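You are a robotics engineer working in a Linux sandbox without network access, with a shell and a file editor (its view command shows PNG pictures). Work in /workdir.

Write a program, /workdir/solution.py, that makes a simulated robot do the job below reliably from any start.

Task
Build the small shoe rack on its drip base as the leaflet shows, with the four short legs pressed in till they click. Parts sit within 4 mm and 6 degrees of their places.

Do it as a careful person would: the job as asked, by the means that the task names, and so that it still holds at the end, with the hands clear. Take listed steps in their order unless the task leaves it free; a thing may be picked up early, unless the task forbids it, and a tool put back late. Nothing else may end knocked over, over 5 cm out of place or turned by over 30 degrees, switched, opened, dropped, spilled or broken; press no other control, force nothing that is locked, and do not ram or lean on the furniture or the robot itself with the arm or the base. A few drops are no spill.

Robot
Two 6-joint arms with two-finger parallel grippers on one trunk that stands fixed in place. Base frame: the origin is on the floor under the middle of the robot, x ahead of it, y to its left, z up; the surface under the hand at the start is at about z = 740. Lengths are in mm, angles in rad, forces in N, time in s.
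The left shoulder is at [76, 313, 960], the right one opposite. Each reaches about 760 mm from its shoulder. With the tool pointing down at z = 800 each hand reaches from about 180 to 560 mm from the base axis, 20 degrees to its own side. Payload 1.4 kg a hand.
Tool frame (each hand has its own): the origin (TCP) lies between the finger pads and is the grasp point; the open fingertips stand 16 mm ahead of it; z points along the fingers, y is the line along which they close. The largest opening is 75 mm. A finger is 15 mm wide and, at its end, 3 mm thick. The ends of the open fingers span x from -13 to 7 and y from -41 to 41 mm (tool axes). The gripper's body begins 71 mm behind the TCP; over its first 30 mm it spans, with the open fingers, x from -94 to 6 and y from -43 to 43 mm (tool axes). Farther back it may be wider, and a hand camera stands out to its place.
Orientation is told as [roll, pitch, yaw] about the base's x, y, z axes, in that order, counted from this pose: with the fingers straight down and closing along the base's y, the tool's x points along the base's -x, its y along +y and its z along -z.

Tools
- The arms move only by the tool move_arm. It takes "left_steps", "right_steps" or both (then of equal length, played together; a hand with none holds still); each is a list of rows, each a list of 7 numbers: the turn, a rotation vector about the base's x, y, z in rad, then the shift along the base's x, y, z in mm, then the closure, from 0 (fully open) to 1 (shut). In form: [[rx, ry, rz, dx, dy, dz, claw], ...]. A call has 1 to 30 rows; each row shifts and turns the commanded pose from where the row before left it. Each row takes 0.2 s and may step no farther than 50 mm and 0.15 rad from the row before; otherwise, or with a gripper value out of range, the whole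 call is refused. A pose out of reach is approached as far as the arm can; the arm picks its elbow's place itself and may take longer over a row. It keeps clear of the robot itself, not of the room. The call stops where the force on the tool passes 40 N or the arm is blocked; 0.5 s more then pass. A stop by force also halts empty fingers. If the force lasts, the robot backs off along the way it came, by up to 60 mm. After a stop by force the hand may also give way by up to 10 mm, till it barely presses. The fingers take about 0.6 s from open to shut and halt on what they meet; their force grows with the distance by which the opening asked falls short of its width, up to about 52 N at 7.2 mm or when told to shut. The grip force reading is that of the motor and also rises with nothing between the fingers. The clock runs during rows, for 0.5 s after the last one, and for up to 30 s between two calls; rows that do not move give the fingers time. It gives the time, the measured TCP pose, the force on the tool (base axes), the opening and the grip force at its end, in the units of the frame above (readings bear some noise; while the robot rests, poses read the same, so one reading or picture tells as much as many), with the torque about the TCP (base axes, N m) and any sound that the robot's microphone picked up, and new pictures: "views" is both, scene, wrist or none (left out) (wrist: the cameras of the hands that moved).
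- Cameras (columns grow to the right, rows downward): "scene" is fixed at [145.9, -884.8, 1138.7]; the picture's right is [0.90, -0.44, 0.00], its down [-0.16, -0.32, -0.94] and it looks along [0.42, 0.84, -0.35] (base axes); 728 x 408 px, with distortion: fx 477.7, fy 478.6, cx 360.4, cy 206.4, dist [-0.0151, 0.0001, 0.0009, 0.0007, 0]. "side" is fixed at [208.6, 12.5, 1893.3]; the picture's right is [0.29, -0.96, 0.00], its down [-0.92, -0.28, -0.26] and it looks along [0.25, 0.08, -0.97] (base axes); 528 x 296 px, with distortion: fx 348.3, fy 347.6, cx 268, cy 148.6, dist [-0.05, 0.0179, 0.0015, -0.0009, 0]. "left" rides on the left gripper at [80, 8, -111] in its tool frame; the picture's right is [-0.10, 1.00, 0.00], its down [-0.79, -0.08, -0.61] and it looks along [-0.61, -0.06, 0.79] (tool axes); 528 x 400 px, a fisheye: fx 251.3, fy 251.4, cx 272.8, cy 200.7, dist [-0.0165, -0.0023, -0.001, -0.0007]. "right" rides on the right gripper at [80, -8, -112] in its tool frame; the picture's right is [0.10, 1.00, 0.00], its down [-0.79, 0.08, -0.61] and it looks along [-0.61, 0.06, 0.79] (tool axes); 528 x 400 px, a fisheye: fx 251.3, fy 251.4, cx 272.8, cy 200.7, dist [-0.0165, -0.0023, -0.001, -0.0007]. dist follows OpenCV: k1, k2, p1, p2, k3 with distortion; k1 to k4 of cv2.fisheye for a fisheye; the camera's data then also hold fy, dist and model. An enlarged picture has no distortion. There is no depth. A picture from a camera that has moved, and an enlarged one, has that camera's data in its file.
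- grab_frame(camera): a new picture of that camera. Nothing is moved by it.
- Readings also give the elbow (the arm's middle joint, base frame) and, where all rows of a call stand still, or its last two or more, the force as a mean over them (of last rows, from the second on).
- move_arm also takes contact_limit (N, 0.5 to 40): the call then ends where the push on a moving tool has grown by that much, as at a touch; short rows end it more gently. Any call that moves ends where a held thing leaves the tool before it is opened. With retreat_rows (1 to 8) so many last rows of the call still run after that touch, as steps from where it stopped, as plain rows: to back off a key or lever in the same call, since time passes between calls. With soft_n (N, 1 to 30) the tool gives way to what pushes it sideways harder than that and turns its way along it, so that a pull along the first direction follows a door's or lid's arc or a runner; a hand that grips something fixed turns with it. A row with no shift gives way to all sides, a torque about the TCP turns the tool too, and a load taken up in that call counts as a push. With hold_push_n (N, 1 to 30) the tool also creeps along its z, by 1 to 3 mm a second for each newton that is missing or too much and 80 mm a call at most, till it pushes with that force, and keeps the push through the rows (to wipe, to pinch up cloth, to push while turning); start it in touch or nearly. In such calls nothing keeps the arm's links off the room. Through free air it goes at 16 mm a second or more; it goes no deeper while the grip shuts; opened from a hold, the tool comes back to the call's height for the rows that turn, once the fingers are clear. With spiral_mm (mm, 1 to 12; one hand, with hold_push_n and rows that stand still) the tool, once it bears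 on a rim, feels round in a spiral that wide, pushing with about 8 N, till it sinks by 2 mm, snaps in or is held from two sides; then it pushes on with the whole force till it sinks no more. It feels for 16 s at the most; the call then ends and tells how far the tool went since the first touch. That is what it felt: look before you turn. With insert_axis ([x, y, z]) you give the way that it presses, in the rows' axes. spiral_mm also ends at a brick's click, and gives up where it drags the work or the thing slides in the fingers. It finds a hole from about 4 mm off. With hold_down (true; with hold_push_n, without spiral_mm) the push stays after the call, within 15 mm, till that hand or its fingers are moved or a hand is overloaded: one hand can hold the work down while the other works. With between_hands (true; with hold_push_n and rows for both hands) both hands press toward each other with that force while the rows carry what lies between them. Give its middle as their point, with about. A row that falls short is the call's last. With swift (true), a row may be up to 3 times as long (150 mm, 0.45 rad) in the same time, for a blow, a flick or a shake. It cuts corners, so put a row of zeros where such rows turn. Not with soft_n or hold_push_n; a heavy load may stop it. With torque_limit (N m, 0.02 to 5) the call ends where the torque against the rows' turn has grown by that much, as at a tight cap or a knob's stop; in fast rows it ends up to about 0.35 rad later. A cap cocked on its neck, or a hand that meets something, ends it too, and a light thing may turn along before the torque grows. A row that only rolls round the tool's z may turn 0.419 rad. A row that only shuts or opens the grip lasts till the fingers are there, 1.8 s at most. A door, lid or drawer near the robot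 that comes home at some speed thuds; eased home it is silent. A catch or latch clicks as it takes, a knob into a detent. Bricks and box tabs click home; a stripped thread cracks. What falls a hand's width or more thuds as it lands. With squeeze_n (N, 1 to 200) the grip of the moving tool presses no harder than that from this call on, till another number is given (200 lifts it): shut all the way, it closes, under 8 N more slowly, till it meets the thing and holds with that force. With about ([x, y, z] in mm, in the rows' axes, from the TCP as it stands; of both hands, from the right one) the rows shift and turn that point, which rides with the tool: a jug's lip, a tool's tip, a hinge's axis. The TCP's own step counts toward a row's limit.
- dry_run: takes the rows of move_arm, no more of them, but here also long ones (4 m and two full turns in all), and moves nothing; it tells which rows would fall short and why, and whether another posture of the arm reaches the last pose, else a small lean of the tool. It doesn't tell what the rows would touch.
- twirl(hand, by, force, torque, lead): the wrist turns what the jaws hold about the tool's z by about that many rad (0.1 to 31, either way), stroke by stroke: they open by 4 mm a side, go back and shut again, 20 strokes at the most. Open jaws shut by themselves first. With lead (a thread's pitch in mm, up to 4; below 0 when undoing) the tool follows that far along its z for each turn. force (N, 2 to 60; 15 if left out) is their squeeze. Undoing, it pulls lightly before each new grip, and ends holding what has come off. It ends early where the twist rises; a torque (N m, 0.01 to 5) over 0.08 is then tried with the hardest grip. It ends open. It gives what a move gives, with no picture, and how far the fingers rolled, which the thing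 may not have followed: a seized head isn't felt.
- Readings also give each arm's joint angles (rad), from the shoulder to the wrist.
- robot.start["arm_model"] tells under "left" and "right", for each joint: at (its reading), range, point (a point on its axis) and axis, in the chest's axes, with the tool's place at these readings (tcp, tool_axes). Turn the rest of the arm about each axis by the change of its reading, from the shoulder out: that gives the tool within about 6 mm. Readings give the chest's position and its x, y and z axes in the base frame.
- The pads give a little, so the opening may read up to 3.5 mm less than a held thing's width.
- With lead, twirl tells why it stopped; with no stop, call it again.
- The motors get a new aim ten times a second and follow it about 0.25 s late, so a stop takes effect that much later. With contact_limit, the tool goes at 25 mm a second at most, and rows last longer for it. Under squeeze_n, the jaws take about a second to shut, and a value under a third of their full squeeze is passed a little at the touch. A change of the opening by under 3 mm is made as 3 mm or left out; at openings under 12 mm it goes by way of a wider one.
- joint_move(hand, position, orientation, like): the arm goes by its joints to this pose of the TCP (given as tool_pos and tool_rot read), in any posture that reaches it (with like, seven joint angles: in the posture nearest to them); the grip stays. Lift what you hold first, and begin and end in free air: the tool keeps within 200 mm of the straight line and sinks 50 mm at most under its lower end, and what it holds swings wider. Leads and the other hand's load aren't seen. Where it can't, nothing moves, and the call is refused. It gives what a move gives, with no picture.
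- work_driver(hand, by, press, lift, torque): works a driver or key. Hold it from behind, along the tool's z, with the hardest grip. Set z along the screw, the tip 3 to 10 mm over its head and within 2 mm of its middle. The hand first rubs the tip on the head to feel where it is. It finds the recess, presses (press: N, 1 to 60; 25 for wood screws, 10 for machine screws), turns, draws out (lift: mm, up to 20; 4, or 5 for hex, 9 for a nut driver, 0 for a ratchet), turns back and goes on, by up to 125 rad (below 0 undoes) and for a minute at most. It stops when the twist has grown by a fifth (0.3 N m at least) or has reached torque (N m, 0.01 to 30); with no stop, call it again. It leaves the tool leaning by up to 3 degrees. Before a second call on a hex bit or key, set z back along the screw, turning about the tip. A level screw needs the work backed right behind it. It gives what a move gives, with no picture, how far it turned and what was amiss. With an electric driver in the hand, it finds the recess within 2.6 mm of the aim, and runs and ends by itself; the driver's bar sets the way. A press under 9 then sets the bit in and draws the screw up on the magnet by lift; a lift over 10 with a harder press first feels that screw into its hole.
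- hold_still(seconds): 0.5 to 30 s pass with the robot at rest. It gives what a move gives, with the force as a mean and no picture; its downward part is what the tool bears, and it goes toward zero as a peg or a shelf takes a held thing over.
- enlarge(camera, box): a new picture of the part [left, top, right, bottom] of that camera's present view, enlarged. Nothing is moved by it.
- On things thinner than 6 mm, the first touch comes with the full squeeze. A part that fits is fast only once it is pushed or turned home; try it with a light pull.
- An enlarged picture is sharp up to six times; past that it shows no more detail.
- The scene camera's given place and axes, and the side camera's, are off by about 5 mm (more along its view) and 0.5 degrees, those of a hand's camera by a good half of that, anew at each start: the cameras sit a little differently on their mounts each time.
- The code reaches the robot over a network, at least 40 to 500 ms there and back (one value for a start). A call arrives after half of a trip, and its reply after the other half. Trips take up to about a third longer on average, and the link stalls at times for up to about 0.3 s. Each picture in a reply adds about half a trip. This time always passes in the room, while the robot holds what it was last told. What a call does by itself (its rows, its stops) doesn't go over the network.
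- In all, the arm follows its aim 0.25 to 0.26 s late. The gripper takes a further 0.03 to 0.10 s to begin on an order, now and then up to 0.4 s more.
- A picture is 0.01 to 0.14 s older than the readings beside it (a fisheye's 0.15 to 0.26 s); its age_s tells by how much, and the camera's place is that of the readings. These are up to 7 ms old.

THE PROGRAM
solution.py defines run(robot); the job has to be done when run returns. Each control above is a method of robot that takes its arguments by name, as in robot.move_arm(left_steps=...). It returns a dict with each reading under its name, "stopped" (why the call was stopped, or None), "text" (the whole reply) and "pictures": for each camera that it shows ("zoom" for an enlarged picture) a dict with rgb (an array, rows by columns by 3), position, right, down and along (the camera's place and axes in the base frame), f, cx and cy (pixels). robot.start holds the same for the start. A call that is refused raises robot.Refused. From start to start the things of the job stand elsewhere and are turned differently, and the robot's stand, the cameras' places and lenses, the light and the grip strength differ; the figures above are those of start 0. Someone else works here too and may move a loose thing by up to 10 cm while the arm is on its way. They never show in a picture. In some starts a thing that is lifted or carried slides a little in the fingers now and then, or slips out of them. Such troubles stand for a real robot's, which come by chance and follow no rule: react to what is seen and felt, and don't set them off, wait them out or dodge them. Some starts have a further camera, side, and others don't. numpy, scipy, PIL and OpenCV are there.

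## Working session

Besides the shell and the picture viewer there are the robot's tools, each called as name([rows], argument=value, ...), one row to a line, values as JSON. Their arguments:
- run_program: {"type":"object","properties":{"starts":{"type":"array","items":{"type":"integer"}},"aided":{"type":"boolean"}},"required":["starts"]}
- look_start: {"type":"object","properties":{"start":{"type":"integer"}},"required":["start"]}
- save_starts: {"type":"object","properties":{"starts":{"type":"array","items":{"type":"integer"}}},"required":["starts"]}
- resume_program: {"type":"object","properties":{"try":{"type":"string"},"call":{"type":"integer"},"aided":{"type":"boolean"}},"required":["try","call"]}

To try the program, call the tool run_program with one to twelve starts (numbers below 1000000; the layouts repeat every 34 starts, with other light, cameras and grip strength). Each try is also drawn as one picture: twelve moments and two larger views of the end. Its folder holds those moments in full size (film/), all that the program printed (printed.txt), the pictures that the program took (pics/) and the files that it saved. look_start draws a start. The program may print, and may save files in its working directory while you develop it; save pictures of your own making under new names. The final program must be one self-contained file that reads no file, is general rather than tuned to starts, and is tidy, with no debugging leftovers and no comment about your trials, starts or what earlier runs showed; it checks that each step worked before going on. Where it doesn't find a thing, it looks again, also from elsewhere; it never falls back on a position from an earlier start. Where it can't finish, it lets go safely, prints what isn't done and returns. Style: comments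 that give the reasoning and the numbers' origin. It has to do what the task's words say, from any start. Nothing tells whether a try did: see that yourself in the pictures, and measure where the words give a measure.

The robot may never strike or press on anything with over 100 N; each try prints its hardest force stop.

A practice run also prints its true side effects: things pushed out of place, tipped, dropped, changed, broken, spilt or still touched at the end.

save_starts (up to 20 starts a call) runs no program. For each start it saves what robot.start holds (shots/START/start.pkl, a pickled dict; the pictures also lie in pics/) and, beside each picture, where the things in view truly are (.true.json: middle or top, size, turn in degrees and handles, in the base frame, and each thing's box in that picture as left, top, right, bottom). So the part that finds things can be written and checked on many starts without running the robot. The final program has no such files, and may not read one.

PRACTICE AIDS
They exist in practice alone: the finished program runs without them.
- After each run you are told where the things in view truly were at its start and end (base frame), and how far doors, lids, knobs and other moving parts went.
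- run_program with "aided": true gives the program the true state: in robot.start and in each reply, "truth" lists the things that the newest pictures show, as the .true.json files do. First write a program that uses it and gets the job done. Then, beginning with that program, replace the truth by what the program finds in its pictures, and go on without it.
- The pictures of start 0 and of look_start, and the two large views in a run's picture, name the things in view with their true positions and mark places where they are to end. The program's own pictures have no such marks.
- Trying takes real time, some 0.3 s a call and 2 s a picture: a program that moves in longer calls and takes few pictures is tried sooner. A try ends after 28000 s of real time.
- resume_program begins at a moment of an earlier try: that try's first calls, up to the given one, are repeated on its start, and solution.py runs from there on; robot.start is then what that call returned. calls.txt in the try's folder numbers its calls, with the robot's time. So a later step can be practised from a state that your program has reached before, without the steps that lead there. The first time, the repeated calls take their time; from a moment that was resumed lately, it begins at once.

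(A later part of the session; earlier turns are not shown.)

```bash
cd /workdir && cat src/d_arm.py src/e_plan.py
```

```text
# ------------------------------------------------------------------------------------------------
# Moving: the readings are off by some mm and degrees, and the joints are soft and have friction.
# ------------------------------------------------------------------------------------------------
class Trouble(Exception):
    """A step didn't go as it was meant to."""


class Missing(Trouble):
    """A thing doesn't show where it should."""

    def __init__(self, body, what="isn't where it was"):
        super().__init__(f"the {body.kind} {what}")
        self.body = body


class Dropped(Missing):
    """A part has slipped out of the fingers."""


class DeadEnd(Trouble):
    """Trying again won't help."""


class Calibration:
    """Learns from each look where the tool truly is for given joint readings (a Gaussian process).

    The error is the sum of offsets in the joints, in the room's axes and in the tool's axes, of a
    part that changes smoothly with the posture, and of a small one that holds only near here and now.
    """
    JOINTS = np.array([0.7, 0.7, 0.7, 2, 2, 2]) * DEG
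    ROOM, TOOL = spread(4, 4, 4, 2, 2, 2), spread(2, 2, 2, 1, 1, 1)
    SMOOTH, LOCAL = spread(1.5, 1.5, 1.5, 0.4, 0.4, 0.4), spread(0.8, 0.8, 0.8, 0.2, 0.2, 0.2)
    KEEP = 60  # looks

    def __init__(self, side):
        self.side, self.looks = side, []
        self.solve()

    def features(self, frames):
        R = frames[-1][..., :3, :3]
        tool = np.block([[R, 0 * R], [0 * R, R]])
        room = np.broadcast_to(np.diag(self.ROOM), tool.shape)
        return np.concatenate([jacobian(frames) * self.JOINTS, room, tool * self.TOOL], -1)

    def likeness(self, q, age):
        """Covariance of the smooth and the local part between these postures and the looks'."""
        apart, ages = cdist(q, self.q, "sqeuclidean"), np.arange(len(self.q))[::-1]
        return (np.exp(-apart / 1.0)[..., None] * self.SMOOTH**2
                + np.exp(-apart / 0.1 - abs(np.reshape(age, (-1, 1)) - ages) / 4)[..., None] * self.LOCAL**2)

    def covariance(self, q, age):
        blocks = np.einsum("abi,ij->aibj", self.likeness(q, age), np.eye(6)).reshape(6 * len(q), 6 * len(self.q))
        return blocks + self.features(arm_frames(q, self.side)).reshape(-1, 18) @ self.F.T

    def solve(self):
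        n = len(self.looks)
        self.q = np.array([look[0] for look in self.looks]).reshape(n, 6)
        self.F = self.features(arm_frames(self.q, self.side)).reshape(-1, 18)
        K = self.covariance(self.q, np.arange(n)[::-1])
        for k, look in enumerate(self.looks):
            K[6 * k:6 * k + 6, 6 * k:6 * k + 6] += look[2]
        self.inverse = np.linalg.inv(K)
        self.weights = self.inverse @ np.ravel([look[1] for look in self.looks])

    def add(self, q, true, covariance):
        """A look: the tool's true pose, and its covariance as a twist in the tool's axes. The first looks
        start from far off and have few things to go by, so they count for less."""
        axes, more = np.kron(np.eye(2), true[:3, :3]), 1 + 15 / (1 + len(self.looks)) ** 2
        noise = axes @ covariance @ axes.T + np.diag((more * spread(0.2, 0.2, 0.2, 0.06, 0.06, 0.06)) ** 2)
        self.looks = self.looks[1 - self.KEEP:] + [(q, way(forward(q, self.side), true), noise)]
        self.solve()

    def sway(self):
        """How the looks' errors would change if all things were shifted (x, y) or turned over the table."""
        A = np.zeros((len(self.q), 6, 3))
        A[:, 0, 0] = A[:, 1, 1] = A[:, 5, 2] = 1
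        A[:, :3, 2] = np.cross(EZ, forward(self.q, self.side)[:, :3, 3])
        return A.reshape(-1, 3)

    def follow_room(self, change):
        errors = (self.sway() @ change).reshape(-1, 6)
        self.looks = [(q, error + more, noise) for (q, error, noise), more in zip(self.looks, errors)]
        self.solve()

    def error(self, q, frames):
        near = (self.likeness(q.reshape(-1, 6), 0) * self.weights.reshape(-1, 6)).sum(1)
        return self.features(frames) @ (self.F.T @ self.weights) + near.reshape(q.shape)

    def true(self, q):
        frames = arm_frames(q, self.side)
        return moved(frames[-1], self.error(q, frames))

    def joints(self, T, rounds=4):
        """The readings at which the tool truly has these poses."""
        q = inverse(T, self.side)
        for _ in range(rounds):
            q = inverse(moved(T, -self.error(q, arm_frames(q, self.side))), self.side)
        return q

    def doubt(self, q):
        """Standard deviations of the tool's true pose, as a twist in its own axes."""
        frames = arm_frames(q, self.side)
        F, k = self.features(frames), self.covariance(q[None], 0)
        C = F @ F.T + np.diag(self.SMOOTH**2 + self.LOCAL**2) - k @ self.inverse @ k.T
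        axes = np.kron(np.eye(2), frames[-1][:3, :3])
        return np.sqrt(np.diag(axes.T @ C @ axes))


class Arm:
    """One arm with its hand and camera. Poses given to it and taken from it are true ones."""
    # From hysteresis loops and from presses on the table: the part of a command that friction swallows,
    # the gears' slack that the readings don't show (both rad), and the joints' stiffness (N mm per rad).
    FRICTION = np.array([4, 13, 8.5, 7, 7.5, 7]) / 1000
    SLACK = np.array([2.8, 0, 0, 0, 1.8, 1]) / 1000
    STIFFNESS = np.array([80, 80, 80, 40, 10, 10]) * 1000.0
    # Swings of the command, in units of FRICTION, that die away and leave each joint amid its play.
    SHAKE = np.outer([1.7, 1.7, -1.45, -1.45, 1.2, 1.2, -1, -1, 0.8, 0.8, -0.6, -0.6, 0], [1, 1, -1, 1, 1, 1])

    def __init__(self, robot, side):
        self.robot, self.side, self.calibration = robot, side, Calibration(side)
        self.hand = Body("hand")
        self.eye = Body("eye", None, self.hand, MOUNT[side], spread(1.6, 1.6, 3.5, 0.3, 0.3, 0.3))
        self.eye.wood = wood_tones(robot.start["pictures"][side])
        self.grip = Body("grip", None, self.hand)  # how the held part has shifted between the pads
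        self.held, self.opening, self.clicked, self.lag = None, 75.0, False, np.zeros(6)
        self.view = View(robot.start["pictures"][side], self.eye)
        self.take_in(robot.start)
        locate([self.view], [self.hand], [self.eye])  # the fingers in the picture tell how the camera sits
        self.eye.put(self.hand, self.eye.rel, np.zeros(6))
        self.command, self.bias, self.play = forward(self.q, side), np.zeros(6), np.zeros(6)

    def take_in(self, reply):
        self.reply, self.q = reply, inverse(read_pose(reply, self.side), self.side) - self.lag
        self.width, self.has_looked = reply[self.side + "_grip_width"], False
        self.hand.shape = HandShape(self.width)
        self.reckon()

    def reckon(self):
        self.hand.put(None, self.calibration.true(self.q), 1.5 * self.calibration.doubt(self.q))

    @property
    def pose(self):
        return self.hand.rel

    def balls(self, q, opening=None, loaded=True):
        """The hand, what it holds and the arm's links as balls, for a stack of joint angles."""
        tool = hand_balls(self.width if opening is None else opening)
        if loaded and self.held:
            part = self.held.shape.balls
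            tool = np.r_[tool, np.c_[apply(self.grip.rel @ self.held.rel, part[:, :3]), part[:, 3]]]
        frames, true = arm_frames(q, self.side), self.calibration.true(q)
        return np.concatenate([placed(true, tool), placed(true @ np.linalg.solve(frames[-1], frames[3]), WRIST_BALLS),
                               placed(frames[2], FOREARM_BALLS), placed(frames[1], UPPER_ARM_BALLS)], 1)

    def send(self, angles):
        """Plays these commanded joint angles, one a row; rows that would be too long are split."""
        rows = []
        for T in forward(np.array(angles), self.side):
            step = way(self.command, T)
            n = int(max(norm(step[:3]) / 49, norm(step[3:]) / 0.145)) + 1
            rows += [[*(step[3:] / n).tolist(), *(step[:3] / n).tolist(), 1 - self.opening / 75.5]] * n
            self.command = T
        while rows:
            rows, now = rows[30:], rows[:30]
            self.take_in(self.robot.move_arm(**{self.side + "_steps": now}))
            self.clicked |= "snap" in self.reply["text"]
            if self.reply["stopped"]:
                self.command, self.bias, self.play = forward(self.q, self.side), np.zeros(6), np.zeros(6)
            if self.held and self.width < WIDTH[self.held.kind] - 5:  # the pads give by 3.5 mm at the most
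                part, self.held = self.held, None
                part.put(None, part.pose, np.zeros(6))
                raise Dropped(part, "slipped out of the fingers")
            if self.reply["stopped"]:
                raise Trouble(f"the {self.side} arm was stopped: {self.reply['stopped']}")

    def lead(self, q, force):
        """The command's lead over q that makes the tool push with this force."""
        return jacobian(arm_frames(q, self.side))[:3].T @ np.array(force, float) / self.STIFFNESS

    def follow(self, path, force=(0, 0, 0), learn=0.6, rest=1):
        """Goes through these joint angles. Each joint's command leads by its friction, in the way that
        it moves; what is still missing at the end goes into the bias, by the share `learn`."""
        angles, before = [], self.q
        for q in path:
            self.play = np.clip(self.play + (q - before) / 0.0015, -1, 1)
            angles.append(q + self.bias + self.play * (self.FRICTION + self.SLACK) + self.lead(q, force))
            before = q
        self.lag = self.play * self.SLACK
        self.send(angles + angles[-1:] * rest)
        if learn and norm(way(forward(path[-1], self.side), forward(self.q, self.side))[:3]) > 25:
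            self.relax()
            raise Trouble(f"the {self.side} arm fell short")
        self.bias += learn * abs(self.play) * np.clip(path[-1] - self.q, -0.03, 0.03)

    def line(self, T, step=8.0, **how):
        """Moves the tool straight to T, by `step` mm a row."""
        v = way(self.pose, T)
        n = int(max(norm(v[:3]), 200 * norm(v[3:])) / step) + 1
        shares = np.arange(1, n + 1)[:, None] / n
        self.follow(self.calibration.joints(moved(np.tile(self.pose, (n, 1, 1)), shares * v)), **how)

    def enter(self, T):
        """Moves straight to T between things, in two halves. Held back by one, it leaves the way it came."""
        start, bias = self.pose, self.bias.copy()
        for goal in (moved(start, way(start, T) / 2), T):
            self.line(goal, step=5)
            if norm(way(self.pose, goal)[:3]) > 10:  # in free air it ends within 5 mm
                self.bias = bias
                self.line(start, learn=0)
                raise Trouble(f"something is in the {self.side} hand's way")

    def shake(self, T, force=(0, 0, 0), learn=1.0, size=1.0):
        q = self.calibration.joints(T)
        self.play, self.lag = np.zeros(6), np.zeros(6)
        self.send(q + self.bias + self.lead(q, force) + size * self.SHAKE * (self.FRICTION + self.SLACK))
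        self.bias += learn * np.clip(q - self.q, -0.03, 0.03)

    def miss(self, T, points):
        """How far (level, upright) these points of the tool's axes are from where T would have them."""
        off = apply(T, points) - apply(self.pose, points)
        return norm(off[:, :2]).max(), abs(off[:, 2]).max()

    def settle(self, T, points=((0, 0, 0),), within=0.8, tries=3):
        """Comes to rest at T in free air."""
        for _ in range(tries):
            level, upright = self.miss(T, points)
            if level < within and upright < 3 * within:
                break
            self.shake(T)

    def set_opening(self, opening):
        if opening != self.opening:
            self.opening = opening
            self.send([inverse(self.command, self.side)] * 4)

    def relax(self):
        """Takes away the push by commanding the place where the arm is."""
        self.play = np.zeros(6)
        start = inverse(self.command, self.side)
        self.send(np.linspace(start, self.q + self.bias, 4)[1:])

# ------------------------------------------------------------------------------------------------
# Planning: which hand takes which part by which grip, and by which way it gets there.
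# ------------------------------------------------------------------------------------------------
FAR = 30.0      # mm: gaps wider than this aren't told apart
MARGIN = 7.0    # mm between each open finger and the part
FINGERTIPS = shift(0, 0, -15)  # a grip that keeps the fingers off the table under a thin part


def clearance(balls, bodies, others=()):
    """For each set of balls in a stack, the least gap to the table, the bodies and other balls."""
    points, radii = balls[..., :3], balls[..., 3]
    gaps = np.minimum(points[..., 2] - TABLE - radii, FAR)
    low, high = (points - radii[..., None]).min(1), (points + radii[..., None]).max(1)
    for body in bodies:
        T, shape = body.pose, body.shape
        middle, half = apply(T, (shape.low + shape.high) / 2), abs(T[:3, :3]) @ (shape.high - shape.low) / 2
        rows = np.flatnonzero(((low < middle + half + FAR) & (high > middle - half - FAR)).all(1))
        local = apply(inv(T), points[rows])
        i, j = np.nonzero(norm(np.maximum(np.maximum(shape.low - local, local - shape.high), 0)) - radii[rows] < FAR)
        for k in range(0, len(i), 20000):
            a, b = i[k:k + 20000], j[k:k + 20000]
            gaps[rows[a], b] = np.minimum(gaps[rows[a], b], shape.distance(local[a, b]) - radii[rows[a], b])
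    if len(others):
        reach = others[:, 3:] + FAR
        for k in np.flatnonzero(((low < (others[:, :3] + reach).max(0)) & (high > (others[:, :3] - reach).min(0))).all(1)):
            gaps[k] = np.minimum(gaps[k], (cdist(points[k], others[:, :3]) - others[:, 3]).min(1) - radii[k])
    return gaps.min(1)


def side_gap(poses, balls, bodies):
    """For a thing of balls at each of these poses, its least gap to the bodies as seen from above."""
    balls = placed(poses, balls)
    balls[..., 2] = TABLE + 500
    return clearance(balls, [Body("", block_shape(([*b.shape.low[:2], 0], [*b.shape.high[:2], 1000])), None, b.pose) for b in bodies])


def stand_gap(q):
    """The hand's gap to the room that the robot keeps it out of: its stand and the arm's foot.

    The sizes are those at which dry_run reports the robot's body; they hold to about 8 mm.
    """
    hand = np.array([[87, 0, -120, 10], [-3, -12, 8, 9], [-3, 12, 8, 9], [-44, 0, -166, 25]]
                    + [[x, y, -76, 21] for x in (-78, -10) for y in (-30, 30)], float)
    x, y, z, radius = np.moveaxis(placed(forward(q, "left"), hand), 2, 0)
    foot = arm_foot("left")
    blocks = np.array([[x - 175, z - 861], [np.hypot(x - foot[0], y - foot[1]) - 65, z - 1040]])
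    gaps = np.hypot(*np.maximum(blocks, 0).swapaxes(0, 1)) + np.minimum(blocks.max(1), 0)
    return (gaps.min(0) - radius).min(1)


def posture_cost(q):
    """Grows as joints near their ends and the hand nears the stand: no room is left there to correct."""
    room = np.minimum(q - JOINT_LOW, JOINT_HIGH - q)
    good, cost = room.min(-1) > 0, np.full(q.shape[:-1], np.inf)
    q, room = q[good], room[good]
    cost[good] = (((0.12 / (room + 0.05)) ** 2 + 400 * np.maximum(0.04 - room, 0)).sum(1)
                  + 0.3 * q[:, 4] ** 2 + 0.05 * q[:, 5] ** 2 + gap_cost(stand_gap(q) / 2.5))
    return cost


def gap_cost(gap):
    """A gap of 3 mm is about what the hand may be off by after a look."""
    return np.where(gap > 0, (4 / np.maximum(gap - 1, 2)) ** 2 + 8 * np.maximum(3 - gap, 0), np.inf)


def make_grips(kind):
    """The tool's poses in a part's axes, and how little each is liked.

    The fingers close across the part and lean along it. A lean of 20 to 40 degrees lays the longest
    line of the part on the pads, and lets the camera see the part's end.
    """
    grips = []
    for lean in range(-60, 81, 10):
        liking = ((lean - 30) / 45) ** 2
        if kind in ("leg", "post"):
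            length, depths = (LEG, (9, 18)) if kind == "leg" else (POST, (20, 36))
            grips += [(pose(aim(0, lean * DEG), [0, 0, length - s]), liking + 0.5 * (s < 12)) for s in depths]
        elif kind == "rod" and -20 <= lean <= 60:
            grips += [(pose(aim(90 * DEG, lean * DEG), [0, y, 0]) @ shift(0, 0, -3), liking + (y / 40) ** 2)
                      for y in (-45, -20, 0)]
        elif kind == "bar" and -30 <= lean <= 60:
            grips += [(pose(aim(k * 90 * DEG, lean * DEG), [0, k * y, 27]), liking + (y / 40) ** 2)
                      for y in (-40, -20, 0, 20) for k in (-1, 1)]
        elif kind == "handle" and -20 <= lean <= 60:
            grips += [(pose(rot_y(side * DEG) @ aim(90 * DEG, lean * DEG), [0, y, HOOP_TOP]),
                       liking + (y / 45) ** 2 + (side / 60) ** 2) for y in (-35, 0, 35) for side in range(-60, 61, 15)]
        elif kind == "base" and 0 <= lean <= 50:  # a boss, by the fingertips, which stay above the rim
            grips += [(pose(aim(yaw * DEG, lean * DEG), [x, y, 26]) @ shift(0, 0, -9), liking)
                      for x in (-SOCKET_X, SOCKET_X) for y in (-SOCKET_Y, SOCKET_Y) for yaw in range(0, 360, 20)]
    grips += [(grip, 10 + abs(lean) / 30) for lean in range(-30, 31, 10) for grip in spare_grips(kind, lean * DEG)]
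    return np.array([g for g, _ in grips]), np.array([liking for _, liking in grips])


def spare_grips(kind, lean):
    """Grips for a part that has fallen and lies on its side, or upside down."""
    if kind in ("leg", "post"):
        length = SHAPES[kind].high[2]
        return [pose(aim(0, np.pi / 2 + lean), [0, 0, share * length]) @ FINGERTIPS for share in (0.2, 0.35, 0.5, 0.65, 0.8)]
    along = aim(90 * DEG, lean)
    if kind == "rod":
        return [pose(along, [0, y, 0]) @ FINGERTIPS for y in (-90, -45, 0)]
    if kind == "handle":
        return [pose(rot_y(side * DEG) @ along, [0, y, HOOP_TOP]) @ FINGERTIPS for y in (-35, 0, 35) for side in (-90, 90)]
    if kind == "bar":  # over its teeth, by the fingers' front halves, or else from below
        return [pose(rot_y(side * DEG) @ rot_z(end) @ along, [0, y * np.cos(end), 23]) @ shift(0, 0, -back)
                for side, back in ((-90, 10), (90, 10), (180, 5)) for end in (0, np.pi) for y in (-44, -20, 20)]
    return []


def make_twins(kind):
    """The changes of a part's axes that leave it looking the same."""
    spins = np.arange(24) * 15 * DEG
    if kind in ("leg", "post"):
        flip = pose(rot_x(np.pi), [0, 0, LEG if kind == "leg" else POST])
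        return np.array([end @ pose(rot_z(a)) for end in (np.eye(4), flip) for a in spins])
    if kind == "rod":
        return np.array([pose(rot_z(end) @ rot_y(a)) for end in (0, np.pi) for a in spins])
    return np.array([pose(rot_z(end)) for end in ((0,) if kind == "bar" else (0, np.pi))])


GRIPS = {kind: make_grips(kind) for kind in WIDTH}
TWINS = {kind: make_twins(kind) for kind in WIDTH}
LIFT = {"bar": 36, "leg": 34, "post": 34, "rod": 26, "handle": 34}  # out of a socket, and 12 mm more


def reach_table(arm, kind, place, grips, bodies=None):
    """For each grip, the cost of holding a part at `place` and of lifting it from there, and the twin of
    `place` that gives it. Without bodies, only the joints count."""
    tools = (place @ TWINS[kind])[:, None] @ grips
    cost = np.full(tools.shape[:2], np.inf)
    q = inverse(tools, arm.side)
    near = (tools[..., 2, 2] < 0.3) & (np.minimum(q - JOINT_LOW, JOINT_HIGH - q)[..., [0, 1, 3, 4, 5]].min(-1) > -0.25)
    if near.any():
        cost[near] = sum(posture_cost(arm.calibration.joints(raised(tools[near], z), 2)) for z in (0, LIFT[kind])) / 2
    good = np.isfinite(cost)
    if bodies is not None and good.any():
        balls = arm.balls(arm.calibration.joints(tools[good], 3), WIDTH[kind] + 2 * MARGIN, loaded=False)
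        cost[good] += gap_cost(np.minimum(clearance(balls, bodies), clearance(balls + [0, 0, 20, 0], bodies)))
    return cost.min(0), place @ TWINS[kind][cost.argmin(0)]


def crowding(kind):
    """For each grip, a cost for taking up the half of the part that the other hand needs in a handover."""
    balls = placed(GRIPS[kind][0], hand_balls(WIDTH[kind]))
    along = balls[..., 1] if kind in ("handle", "rod", "bar") else SHAPES[kind].high[2] / 2 - balls[..., 2]
    return np.maximum((along + balls[..., 3]).max(1) + 6, 0) / 10


def meeting_poses(side, bodies):
    """Tool poses in the free room before the chest, where both hands reach with ease, and their costs: a part
    that slips should fall on the table, and not far."""
    places = np.array([[[x, 0, z, 110]] for x in (330, 420, 500) for z in (900, 980, 1060)], float)
    places = places[clearance(places, bodies) > 0, 0, :3]
    turns = [aim(-SIDE[side] * yaw * DEG, tilt * DEG) @ rot_z(roll * DEG)
             for yaw in range(0, 91, 15) for tilt in range(15, 106, 15) for roll in range(-105, 106, 15)]
    costs = (places[:, 2] - 900) / 300 + ramp(places[:, 0] - front_of(bodies), 60, 0)
    return np.array([pose(R, place) for place in places for R in turns]), np.repeat(costs, len(turns))


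def front_of(bodies):
    """The least x to which the table is known to reach."""
    return min(b.corners()[:, 0].min() for b in bodies if b.parent is None)


def plan_handover(giver, taker, kind, grip, wanted, bodies):
    """The giver holds a part by `grip`; `wanted` is what each grip would cost the taker afterward.
    Returns the cost, the giver's pose, and the part's twin and the grip for the taker."""
    grips, opening = GRIPS[kind][0], WIDTH[kind] + 2 * MARGIN
    choice = [k for k in np.argsort(wanted + crowding(kind))[:24] if np.isfinite(wanted[k])]
    pairs = np.array(list(itertools.product(range(len(TWINS[kind])), choice)), int).reshape(-1, 2)
    relative = inv(grip) @ TWINS[kind][pairs[:, 0]] @ grips[pairs[:, 1]]
    balls = np.r_[hand_balls(WIDTH[kind]), hand_balls(opening)[:52]]
    cost = wanted[pairs[:, 1]]
    for width in (WIDTH[kind], opening):  # lifted by 2 m, the table doesn't count
        gap = clearance(placed(raised(relative, 2000), hand_balls(width)), [], balls + [0, 0, 2000, 0])
        cost = cost + gap_cost(gap - 3) / 2
    best = [k for k in np.argsort(cost)[:150] if np.isfinite(cost[k])]
    meetings, own = meeting_poses(giver.side, bodies)
    own = own + posture_cost(giver.calibration.joints(meetings, 2))
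    meetings, own = (part[np.argsort(own)[:1500]] for part in (meetings, own))
    total = own[:, None] + cost[best] + posture_cost(inverse(meetings[:, None] @ relative[best], taker.side))
    results = []
    for i, j in zip(*np.unravel_index(np.argsort(total, None)[:min(120, np.isfinite(total).sum())], total.shape)):
        tools = meetings[i] @ relative[best[j]] @ np.array([np.eye(4), shift(0, 0, -45)])
        mine, theirs = giver.calibration.joints(meetings[i:i + 1]), taker.calibration.joints(tools)
        fixed, moving = giver.balls(mine, opening, loaded=False), taker.balls(theirs, opening)
        room = min(clearance(fixed, bodies).min(), clearance(moving, bodies).min(),
                   clearance(moving[:, -2 - LINKS:], [], fixed[0]).min(), clearance(fixed[:, -2 - LINKS:], [], moving[0]).min())
        if room > 20:
            twin, k = pairs[best[j]]
            results.append((own[i] + cost[best[j]] + posture_cost(theirs).mean(), meetings[i], TWINS[kind][twin], grips[k]))
            if len(results) > 5:
                break
    return min(results, key=lambda r: r[0], default=(np.inf,))


def plan_route(arm, goal, bodies, other, opening=None):
    """Corners (joint angles) of a free way from where the arm is to `goal`: the shortest through some
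    poses above and behind both ends, checked leg by leg. None if there is none."""
    start, rng = arm.q, np.random.default_rng(0)
    ends = arm.calibration.true(np.array([start, goal]))
    poses = [moved(T, np.r_[up * EZ - back * unit((T[:3, 3] - arm_foot(arm.side)) * [1, 1, 0]), 0, 0, 0])
             for T in ends for up, back in ((25, 0), (60, 0), (110, 0), (25, 40), (70, 70), (150, 50), (200, 120))]
    poses += [T @ shift(0, 0, -back) for T in ends for back in (40, 100)]
    nodes = arm.calibration.joints(np.array(poses))
    share = rng.random((40, 1))
    between = start + share * (goal - start) + rng.normal([0, -0.3, -0.1, 0, 0, 0], [0.2, 0.25, 0.3, 0.4, 0.2, 0.3], (40, 6))
    nodes = np.r_[[start, goal], np.clip(np.r_[nodes, between], JOINT_LOW + 0.03, JOINT_HIGH - 0.03)]
    fixed = other.balls(other.q[None])[0]

    def gaps(q):
        balls = arm.balls(q, opening)
        load = balls[:, len(hand_balls(0)):-LINKS]  # the robot's body doesn't reach past x = 150
        return np.minimum(np.minimum(clearance(balls, bodies, fixed), stand_gap(q) - 6),
                          (load[..., 0] - load[..., 3]).min(1, initial=np.inf) - 150)

    levers = np.array([500, 500, 400, 250, 200, 130])  # mm that the hand moves for one rad of each joint
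    tight = gaps(nodes[:2])
    for wanted in (20, 11, 4):
        lengths, checked = cdist(nodes * levers, nodes * levers) + 40, set()
        for _ in range(150):
            before = dijkstra(lengths, indices=0, return_predecessors=True)[1]
            if before[1] < 0:
                break
            route = [1]
            while route[0]:
                route.insert(0, before[route[0]])
            for a, b in zip(route, route[1:]):
                if (a, b) not in checked:
                    q = np.linspace(nodes[a], nodes[b], 2 + int(lengths[a, b] / 14))
                    needed = np.minimum((tight - 1.5 + wanted / 130 * cdist(q * levers, nodes[:2] * levers)).min(1), wanted)
                    if (gaps(q) < needed).any():
                        lengths[a, b] = lengths[b, a] = 0
                        break
                    checked.add((a, b))
            else:
                return nodes[route]
    return None


def eased(arm, corners):
    """Rows along the corners that start and end each leg gently, so that no corner is cut."""
    path = []
    for a, b in zip(corners, corners[1:]):
        balls = arm.balls(np.linspace(a, b, 6))[..., :3]
        length, done = max(norm(np.diff(balls, axis=0)).max(1).sum(), 1e-3), 0.0
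        while done < length:
            done += min(7 + 0.7 * done, 5 + 0.45 * (length - done), 45)
            path.append(a + (b - a) * min(done / length, 1))
    return path
```

```bash
cd /workdir && cat src/f_scene.py
```

```text
# ------------------------------------------------------------------------------------------------
# The table: what stands on it, where to look at it from, and how to get about over it.
# ------------------------------------------------------------------------------------------------
STANDING = spread(0.7, 0.7, 0, 0, 0, 0.2)  # a thing on the table, from one look to the next
NEW = spread(6, 9, 0, 0, 0, 3)             # a thing that was found by its colour
FALLEN = spread(3, 3, 3, 3, 3, 3)          # and a part that was found as an odd spot
WHOLE_TABLE = np.array([[170, -660], [960, 660]])  # what the hands can reach of it, and a little more
SPOTS = np.mgrid[200:900:50, -600:601:50, TABLE + 20:TABLE + 21].reshape(3, -1).T
FITS, GONE = 0.55, 0.38  # share of a thing's edges that is found: about 0.7 in the right place, under 0.3 elsewhere


def kit():
    """The things that are sought beside the base, each with what stands in it, all about the origin."""
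    def make(kind, parent=None, rel=None, sigma=None):
        return Body(kind, SHAPES[kind], parent, on_table(0, 0, 0) if rel is None else rel, sigma)

    holder, rest, leaflet = make("holder"), make("rest"), make("leaflet")
    parts = [make(kind, holder, shift(HOLDER_ROWS[kind], y, HOLDER_FLOOR), spread(0.3, 0.3, 0, 1, 1, 0))
             for kind in ("leg", "post") for y in np.linspace(-SOCKET_Y, SOCKET_Y, 4)]
    parts += [make("handle", holder, shift(x, 0, HOLDER_FLOOR), spread(0.5, 0.5, 0, 0, 1, 0.3)) for x in HOLDER_ROWS["handle"]]
    rods = [make("rod", rest, shift((k - 2.5) * ROD_PITCH, 0, 23), spread(0.5, 1.5, 0, 0, 0, 0.1)) for k in range(6)]
    card = make("card", leaflet, pose(rot_y(29.7 * DEG), [0, 0, 46]))
    return [[holder] + parts, [rest] + rods] + [[make("bar")] for _ in range(4)] + [[leaflet, card]]


def lookouts(side):
    """Joint angles, well inside their ranges, at which the camera faces the table."""
    q = np.random.default_rng(0).uniform([-1.4, -0.9, 0.8, -0.6, -0.9, -1.7], [0.6, 1.0, 2.7, 1.38, 0.9, 1.7], (40000, 6))
    q[:, 0] *= SIDE[side]
    eyes = np.concatenate([forward(part, side) @ MOUNT[side] for part in np.split(q, 10)])
    clear = eyes[:, :3, :3] @ unit([0, -0.4, 1])  # the middle of the picture's part above the fingers
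    x, y, z = eyes[:, :3, 3].T
    q = q[(clear[:, 2] < -0.25) & (x > 150) & (y * SIDE[side] > -120) & (z > TABLE + 130)]
    return q[stand_gap(q) > 30]


def parked(arm):
    """Joint angles with the hand high up and off to its own side."""
    k = SIDE[arm.side]
    return inverse(pose(aim(k * 10 * DEG, 30 * DEG), [350, k * 430, 1060]), arm.side)


class Table:
    surveyed = False

    def __init__(self, robot):
        self.robot, self.things, self.base = robot, [], None
        self.lost = []  # things, each with what stands in it, that are to be found again
        self.arms = [Arm(robot, side) for side in SIDE]
        self.lookouts = {arm: lookouts(arm.side) for arm in self.arms}

    def other(self, arm):
        return self.arms[arm is self.arms[0]]

    def free_arms(self):
        return [arm for arm in self.arms if not arm.held]

    def obstacles(self, *but):
        return [b for b in self.things if b not in but and b.chain()[-1].kind != "hand"]

    def roots(self):
        """The things that stand on the table by themselves, and whose edges are fitted."""
        return [b for b in self.things if b.parent is None and b.sigma.any()]

    def family(self, body):
        return [b for b in self.things if body in b.chain()]

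    # -- getting about ---------------------------------------------------------------------------
    def route(self, arm, T, opening=None):
        return plan_route(arm, arm.calibration.joints(T), self.obstacles(), self.other(arm), opening)

    def go(self, arm, T, opening=None):
        """Takes the tool to T by a free way. If there is none, the other arm first makes room."""
        if opening is not None:
            arm.set_opening(opening)
        corners, other = self.route(arm, T), self.other(arm)
        if corners is None and not other.held:
            self.park(other)
            corners = self.route(arm, T)
        if corners is None:
            raise Trouble(f"no free way for the {arm.side} arm")
        arm.follow(eased(arm, corners), rest=2)

    def park(self, arm):
        corners = self.route(arm, arm.calibration.true(parked(arm))) if norm(arm.q - parked(arm)) > 0.15 else None
        if corners is not None:
            arm.follow(eased(arm, corners), rest=2)

    # -- looking ---------------------------------------------------------------------------------
    def screens(self, arm, *own):
        """Gives what may hide things from this arm's camera: all things, and the other arm as it is now."""
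        other = self.other(arm)
        arms = [Body("arm", Balls(other.balls(other.q[None], loaded=False)[0])), *own]
        return lambda: arms + [b for b in self.things if b.kind not in ("rest", "unknown")]

    def known(self):
        """The lines (a, b, c: a x + b y + c < 0 inside) 30 mm around all things, once all are found. The
        table's front edge may be nearer than that."""
        if self.surveyed:
            corners = np.concatenate([b.corners()[:, :2] for b in self.roots()])
            return np.r_[ConvexHull(corners).equations - [0, 0, 30], [[-1, 0, corners[:, 0].min()]]]

    def picture(self, arm, points=None):
        """A new picture of this arm's camera; with points, an enlarged one of the room around them."""
        if points is None:
            picture = self.robot.grab_frame(camera=arm.side)["pictures"][arm.side]
        else:  # the 528 px span 170 mm or more: on a finer scale the shapes' own errors would show
            c = apply(inv(arm.eye.pose), points)
            pixels = arm.view.pixels(c)
            half = max(np.ptp(pixels, axis=0).max() / 2 + 12, np.clip(arm.view.focal[0] * 85 / norm(c).mean(), 44, 70))
            middle = np.clip((pixels.min(0) + pixels.max(0)) / 2, half, arm.view.size - half)
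            box = np.r_[middle - half, middle + half].astype(int).tolist()
            picture = self.robot.enlarge(camera=arm.side, box=box)["pictures"]["zoom"]
        return View(picture, arm.eye, self.screens(arm, arm.hand), self.known())

    def look(self, arms, focus=(), close=None):
        """Fits the hands, what they hold and the things in `focus` to new pictures. `close` gives sets of
        points of which enlarged pictures are taken as well. Returns, for each thing of which enough shows,
        the share of its edges that lie where they should."""
        fresh, views = [arm for arm in arms if not arm.has_looked or close is None], []
        before = {root: root.corners() for root in self.roots()}
        for arm in fresh:
            arm.view = self.picture(arm)
            views.append(arm.view)
            self.orient(arm)
        views += self.close_ups(arms, close()) if close else []
        for arm in arms:
            own = [view for view in views if view.eye is arm.eye]
            if any(view is not arm.view for view in own):
                locate(own, outlined(self.obstacles()), [arm.hand], tries=0)
        loose = list(focus) + [arm.grip for arm in arms if arm.held]
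        for body in loose:
            if body.kind == "bar" and body.parent is None and len(views) > 1:
                self.face_bar(body, views)
            self.fit_one(views, body)
        for arm in arms:
            if arm.held and len(arms) > 1:  # the other camera sees what this one can't tell
                locate(views, outlined(self.things), [arm.hand], tries=2)
                self.fit_one(views, arm.grip)
                hit, total = tally([view for view in views if view.eye is not arm.eye], [arm.held])
                if hit < (FITS + 0.05) * total:
                    self.widen(views, outlined(self.things), arm.hand, 2.5)
                locate(views, outlined(self.things), [arm.hand, arm.grip], tries=0, catch=9)
        shares = self.fit(arms, fresh, views, loose)
        for root, corners in before.items():
            if norm(root.corners() - corners).max() > 22:
                raise Trouble(f"the {root.kind} stands elsewhere than it seemed")
        return shares

    def close_ups(self, arms, sets):
        """Enlarged pictures of sets of points, best by a camera whose hand holds nothing; one does for all
        sets if they lie within 120 px."""
        views = []
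        for arm in sorted(arms, key=lambda arm: arm.held is not None):
            able = [arm.view.sees(points, self.things).all() and off_axis(arm, points) < 0.8 for points in sets]
            mine, sets = ([points for points, can in zip(sets, able) if can == want] for want in (True, False))
            if mine and np.ptp(arm.view.pixels(apply(inv(arm.eye.pose), np.concatenate(mine))), axis=0).max() < 120:
                mine = [np.concatenate(mine)]
            views += [self.picture(arm, points) for points in mine]
        return views

    def widen(self, views, shown, body, factor):
        """Seeks a body that fits badly farther around its home, and keeps the result if it is clearly better."""
        near, sigma, (hit, total) = body.rel, body.sigma, tally(views, shown)
        body.rel, body.sigma = body.home, sigma * factor
        locate(views, shown, [body], tries=4, blur=6)
        locate(views, shown, [body], tries=2)
        better, of = tally(views, shown)
        self.note_find(body, 'wide', hit, total, better / (of + 1e-9))
        if better - GONE * of > hit - GONE * total + max(6, 0.03 * total):
            body.home = near = body.rel
        body.rel, body.sigma = near, sigma

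    def fit_one(self, views, body):
        """Fits one thing by itself. A held one that doesn't fit nearby may have slid in the fingers."""
        shown = outlined(self.family(body))
        locate(views, shown, [body], tries=2)
        hit, total = tally(views, shown)
        if body.kind == "grip" and hit < (FITS - 0.05) * total:
            self.widen(views, shown, body, np.array([4, 1, 4, 1, 4, 1]))
        if body.kind == "grip" and shown[0].kind == "rod":  # only its ends tell where it lies along its length
            along = np.r_[shown[0].rel[:3, 1] / body.sigma[:3], 0, 0, 0]
            take_best(samples(views, shown), [body], [d * along for d in np.arange(-15, 16, 1.5)], 4, (2.0, 1.2))

    def orient(self, arm):
        """Fits the hand to its picture. A thing that isn't where it was is sought in the same picture."""
        world = outlined(self.obstacles())
        locate([arm.view], world, [arm.hand], blur=6 if arm.hand.sigma[3:].max() > 2 * DEG else 3)
        hit, total = tally([arm.view], world)
        if hit < FITS * total:
            self.widen([arm.view], world, arm.hand, 2.5)
        score = agreement(samples([arm.view], world))
        for root in self.roots():
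            hit, total = sum((score.get(b, 0) for b in self.family(root)), np.zeros(2))
            if total > 25 and hit < GONE * total and self.find(arm.view, self.family(root), around(root.pose)):
                arm.hand.rel = arm.hand.home
                locate([arm.view], world, [arm.hand, root])

    def fit(self, arms, fresh, views, loose):
        """The last fit of a look, of everything at once. The arms with a fresh picture learn from it."""
        things = outlined(self.things)
        free = [arm.hand for arm in arms] + list(dict.fromkeys(loose + self.roots()))
        covariance = np.linalg.inv(locate(views, things, free, tries=0, rounds=2))
        own = {body: covariance[6 * k:6 * k + 6, 6 * k:6 * k + 6] for k, body in enumerate(free)}
        for arm in arms:
            hit, total = tally([arm.view], outlined(self.obstacles()))
            self.note_find(arm.hand, 'fit', hit, total, 0)
            if arm in fresh and hit > GONE * total:
                arm.calibration.add(arm.q, arm.pose, own[arm.hand] * np.outer(arm.hand.sigma, arm.hand.sigma))
            arm.has_looked = True
        score = agreement(samples(views, things))
        for body in self.roots():
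            hit, total = sum((score.get(b, 0) for b in self.family(body)), np.zeros(2))
            shrink = np.clip(np.sqrt(np.diag(own[body])), 0.5, 1) if hit > FITS * total > 50 else 1
            body.put(None, body.rel, np.maximum(body.sigma * shrink, STANDING))
        for arm in self.arms:
            arm.grip.home = arm.grip.rel
        return {body: hit / total for body, (hit, total) in score.items() if total > 6}

    def lookout(self, arm, points, worth, field=0.92):
        """The tool pose, well clear of all else, from which the points are best seen within `field` rad of
        the camera's axis, with its worth. worth(places) gives that of each point from each camera place."""
        q, other = self.lookouts[arm], self.other(arm)
        eyes = arm.calibration.true(q) @ arm.eye.rel
        value = worth(eyes[:, :3, 3]) * np.exp(-0.04 * norm(q - arm.q))[:, None]
        for part in np.array_split(np.arange(len(q)), 8):
            value[part] *= in_sight((points - eyes[part, None, :3, 3]) @ eyes[part, :3, :3], field)
        best = np.argsort(-value.sum(1))[:min(1200, value.any(1).sum())]
        balls = arm.balls(q[best], 0) + [0, 0, 0, 30]
        best = best[clearance(balls, self.obstacles(), other.balls(other.q[None])[0]) > 10][:80]
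        screens = self.screens(arm)()
        total, k = max(((value[k] @ ~hidden(eyes[k, :3, 3], points, screens), k) for k in best), default=(0, 0))
        return total, arm.calibration.true(q[k])

    # -- finding ---------------------------------------------------------------------------------
    def sightings(self, view, family, region):
        """Where a thing, with what stands in it, fits a view, the best place first. Gives for each the worth,
        whether the edges of all its parts fit, and the pose."""
        root, results = family[0], []
        before, self.things = (self.things, root.rel, root.sigma), list(dict.fromkeys(self.things + family))
        root.rel = on_table(0, 0, 0)
        for score, T in scan(view, family, region, 6):
            if root.kind in ("base", "rest") and T[:3, 0] @ before[1][:3, 0] < 0:  # both ends look alike
                T = T @ pose(rot_z(np.pi))
            root.put(None, T @ on_table(0, 0, 0), NEW)
            locate([view], outlined(family), [root], rounds=1)
            found = agreement(samples([view], outlined(family))).values()
            hit, total = sum(found, np.zeros(2))
            self.note_find(root, score, hit, total, min((h / t for h, t in found if t > 10), default=0))
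            if hit > (GONE + 0.05) * total > 12:
                fits = hit > FITS * total and all(h > GONE * t for h, t in found if t > 10)
                fits &= root.kind != "leaflet" or score > 0.8  # its print is full of edges
                results.append((hit / (total + 15) + 0.4 * score, fits, root.rel))
        self.things = before[0]
        root.put(None, *before[1:])
        return sorted(results, key=lambda r: -r[0])

    def find(self, view, family, region):
        """Takes a thing into the known ones where it fits a view well, if it does anywhere in the region."""
        for _, fits, T in self.sightings(view, family, region):
            if fits:
                self.things = list(dict.fromkeys(self.things + family))
                family[0].put(None, T, NEW)
                family[0].facing = 0
                return True
        return False

    def note_find(self, *a):
        pass

    def face_bar(self, bar, views):
        """Tells to which side a bar's pockets open, by fitting it both ways round. Earlier looks count too."""
        start, sigma, results = bar.rel, bar.sigma, []
        for yaw, earlier in ((0, bar.facing), (np.pi, 0)):
            bar.put(None, start @ pose(rot_z(yaw)), NEW / 2)
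            locate(views, [bar], [bar], tries=2)
            hit, total = tally(views, [bar])
            results.append((hit - 0.5 * total + earlier, bar.rel))
        self.note_find(bar, 'face', results[0][0], results[1][0], bar.facing)
        bar.put(None, max(results, key=lambda r: r[0])[1], sigma)
        bar.facing = abs(results[0][0] - results[1][0])

    def recentre(self):
        """The first picture sets the things' axes no better than that hand's readings. This moves all things
        together, over the table, to where the looks of both arms agree best with their readings."""
        both = [(arm.calibration, arm.calibration.sway()) for arm in self.arms]
        change = -np.linalg.solve(sum(A.T @ c.inverse @ A for c, A in both), sum(A.T @ c.weights for c, A in both))
        for body in self.obstacles():
            if body.parent is None:
                body.put(None, pose(rot_z(change[2]), [*change[:2], 0]) @ body.rel, body.sigma)
        for arm in self.arms:
            arm.calibration.follow_room(change)
            arm.reckon()

    def anchor(self, arm):
        """An arm's first look may be 6 degrees off. It is fitted to the base, which can't be mistaken."""
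        base, view = Body("base", SHAPES["base"], None, on_table(0, 0, 0)), View(arm.view.lens, arm.eye, lambda: [arm.hand])
        for score, T in scan(view, [base], WHOLE_TABLE, 1):
            base.put(None, T @ base.rel, 8 * NEW)
            view.screens = lambda: [arm.hand, base]
            refine(samples([view], [base]), [base, arm.hand], 18, (9, 7, 5, 4, 3, 2))
            locate([view], [base], [base, arm.hand], tries=0, rounds=3)
            hit, total = tally([view], [base])
            self.note_find(base, score, hit, total, 0)
            if hit > FITS * total > 70:
                if self.base is None:
                    self.base = base
                    self.things.append(base)
                    base.put(None, base.rel, STANDING)
                twin = max(base.pose @ TWINS["base"], key=lambda T: T[:3, 0] @ self.base.pose[:3, 0])
                arm.hand.rel = self.base.pose @ inv(twin) @ arm.pose
                return True
        arm.reckon()
        return False

    def go_look(self, arms, points, weights, past, field=0.92):
        """Takes a picture of the points, and if possible of the base, from a place unlike the past ones."""
        if self.base:
            corners = apply(self.base.pose, np.mgrid[-180:181:180, -95:96:95, 20:21].reshape(3, -1).T)
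            points = np.r_[points, corners]
            weights = np.r_[weights / weights.sum(), np.full(9, 0.03 if arms[0].calibration.looks else 1)]
            field = np.r_[np.full(len(points) - 9, field), np.full(9, 0.92)]

        def worth(eyes):
            return weights * overlook(eyes, points) * np.clip(cdist(eyes, past).min(1, keepdims=True) / 80, 0.1, 1)

        (total, T), arm = max(((self.lookout(arm, points, worth, field), arm) for arm in arms), key=lambda r: r[0][0])
        if total > 0:
            self.go(arm, T, opening=0)
        arm.view = self.picture(arm)
        past.append(arm.eye.pose[:3, 3])
        return arm

    def confirm(self, family, T, past):
        """Has a close look at a place where a thing seemed to be. Returns the arm that looked."""
        root = family[0]
        root.put(None, T, NEW)
        points = np.concatenate([b.corners() for b in outlined(family)])
        arm = self.go_look(self.free_arms(), points, np.ones(len(points)), past, 0.65 if root.kind == "bar" else 0.85)
        self.orient(arm)
        views = [arm.view]
        if self.find(arm.view, family, around(T, 50)) and root.kind == "bar":
            views.append(self.picture(arm, root.corners()))
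            self.face_bar(root, views)
            hit, total = tally(views, [root])
            self.note_find(root, 'confirm', hit, total, 0)
            if hit < (GONE + 0.1) * total:
                self.things.remove(root)
        self.fit([arm], [arm], views, [])
        return arm

    def seek(self, wanted, middle, width):
        """Looks at the spots seen the least, with each arm in turn, and follows up what shows there, till all
        wanted things are found. They are likeliest within `width` of `middle`. A place that was looked at in
        vain counts for less. Returns what isn't found."""
        need, leads, tried, past, turns = likelihood(middle, width), [], [], [np.zeros(3)], itertools.cycle(self.free_arms())
        for _ in range(12 + 3 * len(wanted)):
            first = {family[0].kind: family for family in wanted[::-1]}
            leads = [(worth * 0.65 ** sum(k == kind and alike(T, U) for k, U in tried), worth, kind, T)
                     for _, worth, kind, T in leads if kind in first and not any(covers(b, T) for b in self.roots())]
            best = max(leads, key=lambda lead: lead[0], default=[0])
            if best[0] > 0.55 and all(arm.calibration.looks for arm in self.arms):
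                tried.append(best[2:])
                arm = self.confirm(first[best[2]], best[3], past)
            else:
                arm = self.go_look([next(turns)], SPOTS, need, past)
                if not (arm.calibration.looks or self.anchor(arm)):
                    continue
                self.orient(arm)
                self.fit([arm], [arm], [arm.view], [])
            for family in wanted:  # the leaflet is only to be kept clear of, and needs no close look
                if family[0].kind == "leaflet" and family[0] not in self.things:
                    self.find(arm.view, family, WHOLE_TABLE)
            wanted = [family for family in wanted if family[0] not in self.things]
            if not wanted:
                break
            need *= 1 - 0.8 * arm.view.sees(SPOTS, self.things) * overlook(arm.eye.pose[None, :3, 3], SPOTS)[0]
            for kind, family in {family[0].kind: family for family in wanted}.items():
                found = self.sightings(arm.view, family, WHOLE_TABLE)
                leads += [(0, worth, kind, T) for k, (worth, _, T) in enumerate(found)
                          if not any(alike(T, better[2]) for better in found[:k])]
        return [family[0] for family in wanted]

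    @contextlib.contextmanager
    def keeping_off(self, *boxes):
        """Meanwhile the hands keep out of these boxes over the table, in which unknown things may be."""
        unknown = Body("unknown", block_shape(*boxes), None, on_table(0, 0, 0))
        self.things.append(unknown)
        try:
            yield
        finally:
            self.things.remove(unknown)

    def survey(self):
        """Finds all things. Till then the hands keep over the posts' height, and off the leaflet's side."""
        with self.keeping_off(([150, -900, 0], [1200, 900, 140]), ([560, -900, 0], [1200, 900, 270])):
            missing = self.seek(kit(), [500, 0], 260)
        if missing and missing[0].kind != "leaflet":
            raise DeadEnd(f"the {missing[0].kind if self.base else 'base'} can't be found")
        self.recentre()
        self.surveyed = True

    # -- finding again ---------------------------------------------------------------------------
    def overview(self, points, weights, past, enlarged=False):
        """A look by a free arm from a lookout. Its views stay true when the arm moves on."""
        arm = self.go_look(self.free_arms(), points, weights, past, 0.7 if enlarged else 0.92)
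        self.orient(arm)
        views = [arm.view] + (self.close_ups([arm], [points]) if enlarged else [])
        self.fit([arm], [arm], views, [])
        hand = Body("hand", arm.hand.shape, None, arm.pose)
        eye = Body("eye", None, hand, arm.eye.rel)
        eye.wood = arm.eye.wood
        return [View(view.lens, eye, self.screens(arm, hand), self.known()) for view in views]

    def fit_fallen(self, part, views, starts):
        """Fits a part from each of these poses, a bar also turned over. Returns the best fit's pose and its
        lead over the other ways round."""
        middle, results = (part.shape.low + part.shape.high) / 2, []
        flips = [(1, 1, 1), (1, -1, -1), (-1, 1, -1), (-1, -1, 1)][:4 if part.kind == "bar" else 1]
        for T, flip in itertools.product(starts, flips):
            part.put(None, T @ pose(np.diag(flip), middle - middle * flip), FALLEN)
            locate(views, [part], [part], tries=2)
            hit, total = tally(views, [part])
            sunk = max(-3 - clearance(placed(part.pose[None], part.shape.balls), [
                b for b in self.obstacles(part) if b.kind != "unknown"])[0], 0)
            self.note_find(part, 'fallen', hit, total, sunk)
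            results.append((hit - GONE * total - 2 * sunk, part.pose))
        worth, T = max(results, key=lambda r: r[0])
        return T, worth - max((w for w, U in results if len(flips) > 1 and norm(way(T, U)[3:]) > 1), default=0)

    def hunt(self, part):
        """Seeks a part that may lie in any way, first around where it was. What looks like it is looked at
        closely, till it fits from two sides. Tells whether it was found."""
        guess, need = part.pose, likelihood(part.corners().mean(0)[:2], 60)
        maps, views, past, promising, agreed = [], [], [np.zeros(3)], False, 0
        for _ in range(16):
            part.rel = guess
            new = self.overview(part.corners(), np.ones(8), past, True) if promising else self.overview(SPOTS, need, past)
            need *= 1 - 0.6 * new[0].sees(SPOTS) * overlook(new[0].eye.pose[None, :3, 3], SPOTS)[0]
            maps, views = maps[-2:] + [(new[0], odd_map(new[0], self.base))], views[-4:] + new
            self.things.append(part)
            guess, lead = self.fit_fallen(part, views, [guess] + fallen_poses(maps, part.shape)[:1 if agreed else 4])
            part.rel = guess
            (hit, total), (all_hit, all_total) = tally(new, [part]), tally(views, [part])
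            agreed = (agreed + (hit > (GONE + 0.08) * total > 6)) * promising
            promising = all_hit > GONE * all_total > 4
            self.note_hunt(part, maps, views, agreed, lead)
            if promising and agreed >= 2 and lead > 10:
                part.put(self.base, inv(self.base.pose) @ guess, FALLEN / 2)
                return True
            self.things.remove(part)
        return False

    def note_hunt(self, *a):
        pass

    def forget(self, body):
        self.lost.append(self.family(body))
        self.things = [b for b in self.things if b not in self.lost[-1]]

    def find_lost(self):
        """A thing that stood on the table is sought standing, as someone may have moved it; a part also lying."""
        while self.lost:
            family = self.lost[0]
            body, corners = family[0], np.concatenate([b.corners() for b in family])
            stood = body.parent is None and body.sigma.any()
            height = corners[:, 2].max() - TABLE if stood else BAR_HEIGHT
            with self.keeping_off(([*corners.min(0)[:2] - 100, 0], [*corners.max(0)[:2] + 100, height])):
                body.put(None, body.pose, body.sigma)
                last = body.pose
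                if not stood or body.kind in ("leg", "post") or self.seek([family], last[:2, 3], 80):
                    body.rel = last
                    if body.kind not in LIFT or not self.hunt(body):
                        raise DeadEnd(f"the {body.kind} can't be found")
            self.lost.pop(0)


def likelihood(middle, width):
    """For each of the spots on the table, how likely a thing is there."""
    return np.exp(-0.5 * (norm(SPOTS[:, :2] - middle) / width) ** 2) + 0.01


def outlined(bodies):
    return [b for b in bodies if len(b.shape.edges)]


def around(T, distance=125):
    """The region near a pose; by default, where a thing may be that someone has moved by up to 10 cm."""
    return T[:2, 3] + [[-distance], [distance]]


def covers(body, T):
    """Whether a pose's origin lies over or under the body, or within 10 mm of that."""
    place = (inv(body.pose) @ T)[:2, 3]
    return ((place > body.shape.low[:2] - 10) & (place < body.shape.high[:2] + 10)).all()


def alike(A, B):
    """Whether two long things at these poses would stand in each other's way, one along the other."""
    across, along = abs((inv(A) @ B)[:2, 3])
    return across < 24 and along < 130 and abs(wrap(yaw_of(A) - yaw_of(B), np.pi)) < 30 * DEG


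def off_axis(arm, points):
    """The angle from the axis of the arm's camera to the middle of the points."""
    return np.arccos(unit(apply(inv(arm.eye.pose), points).mean(0))[2])


def in_sight(c, field):
    """Which points, in the camera's axes, show well: off the picture's border and the shut fingers."""
    across, down = np.moveaxis(unit(c[..., :2]) * np.arctan2(norm(c[..., :2]), c[..., 2])[..., None], -1, 0)
    return (np.hypot(across, down) < field) & (abs(down) < 0.72) & (down < 0.9 * np.maximum(abs(across) - 0.15, 0) - 0.2)


def overlook(eyes, spots):
    """How well (0 to 1) each spot on the table is seen from each place: from near, and from above."""
    distance = cdist(eyes, spots)
    steep = (eyes[:, 2:] - spots[:, 2]) / distance
    return np.clip((750 - distance) / 300, 0, 1) * np.clip((steep - 0.35) / 0.35, 0, 1)
```

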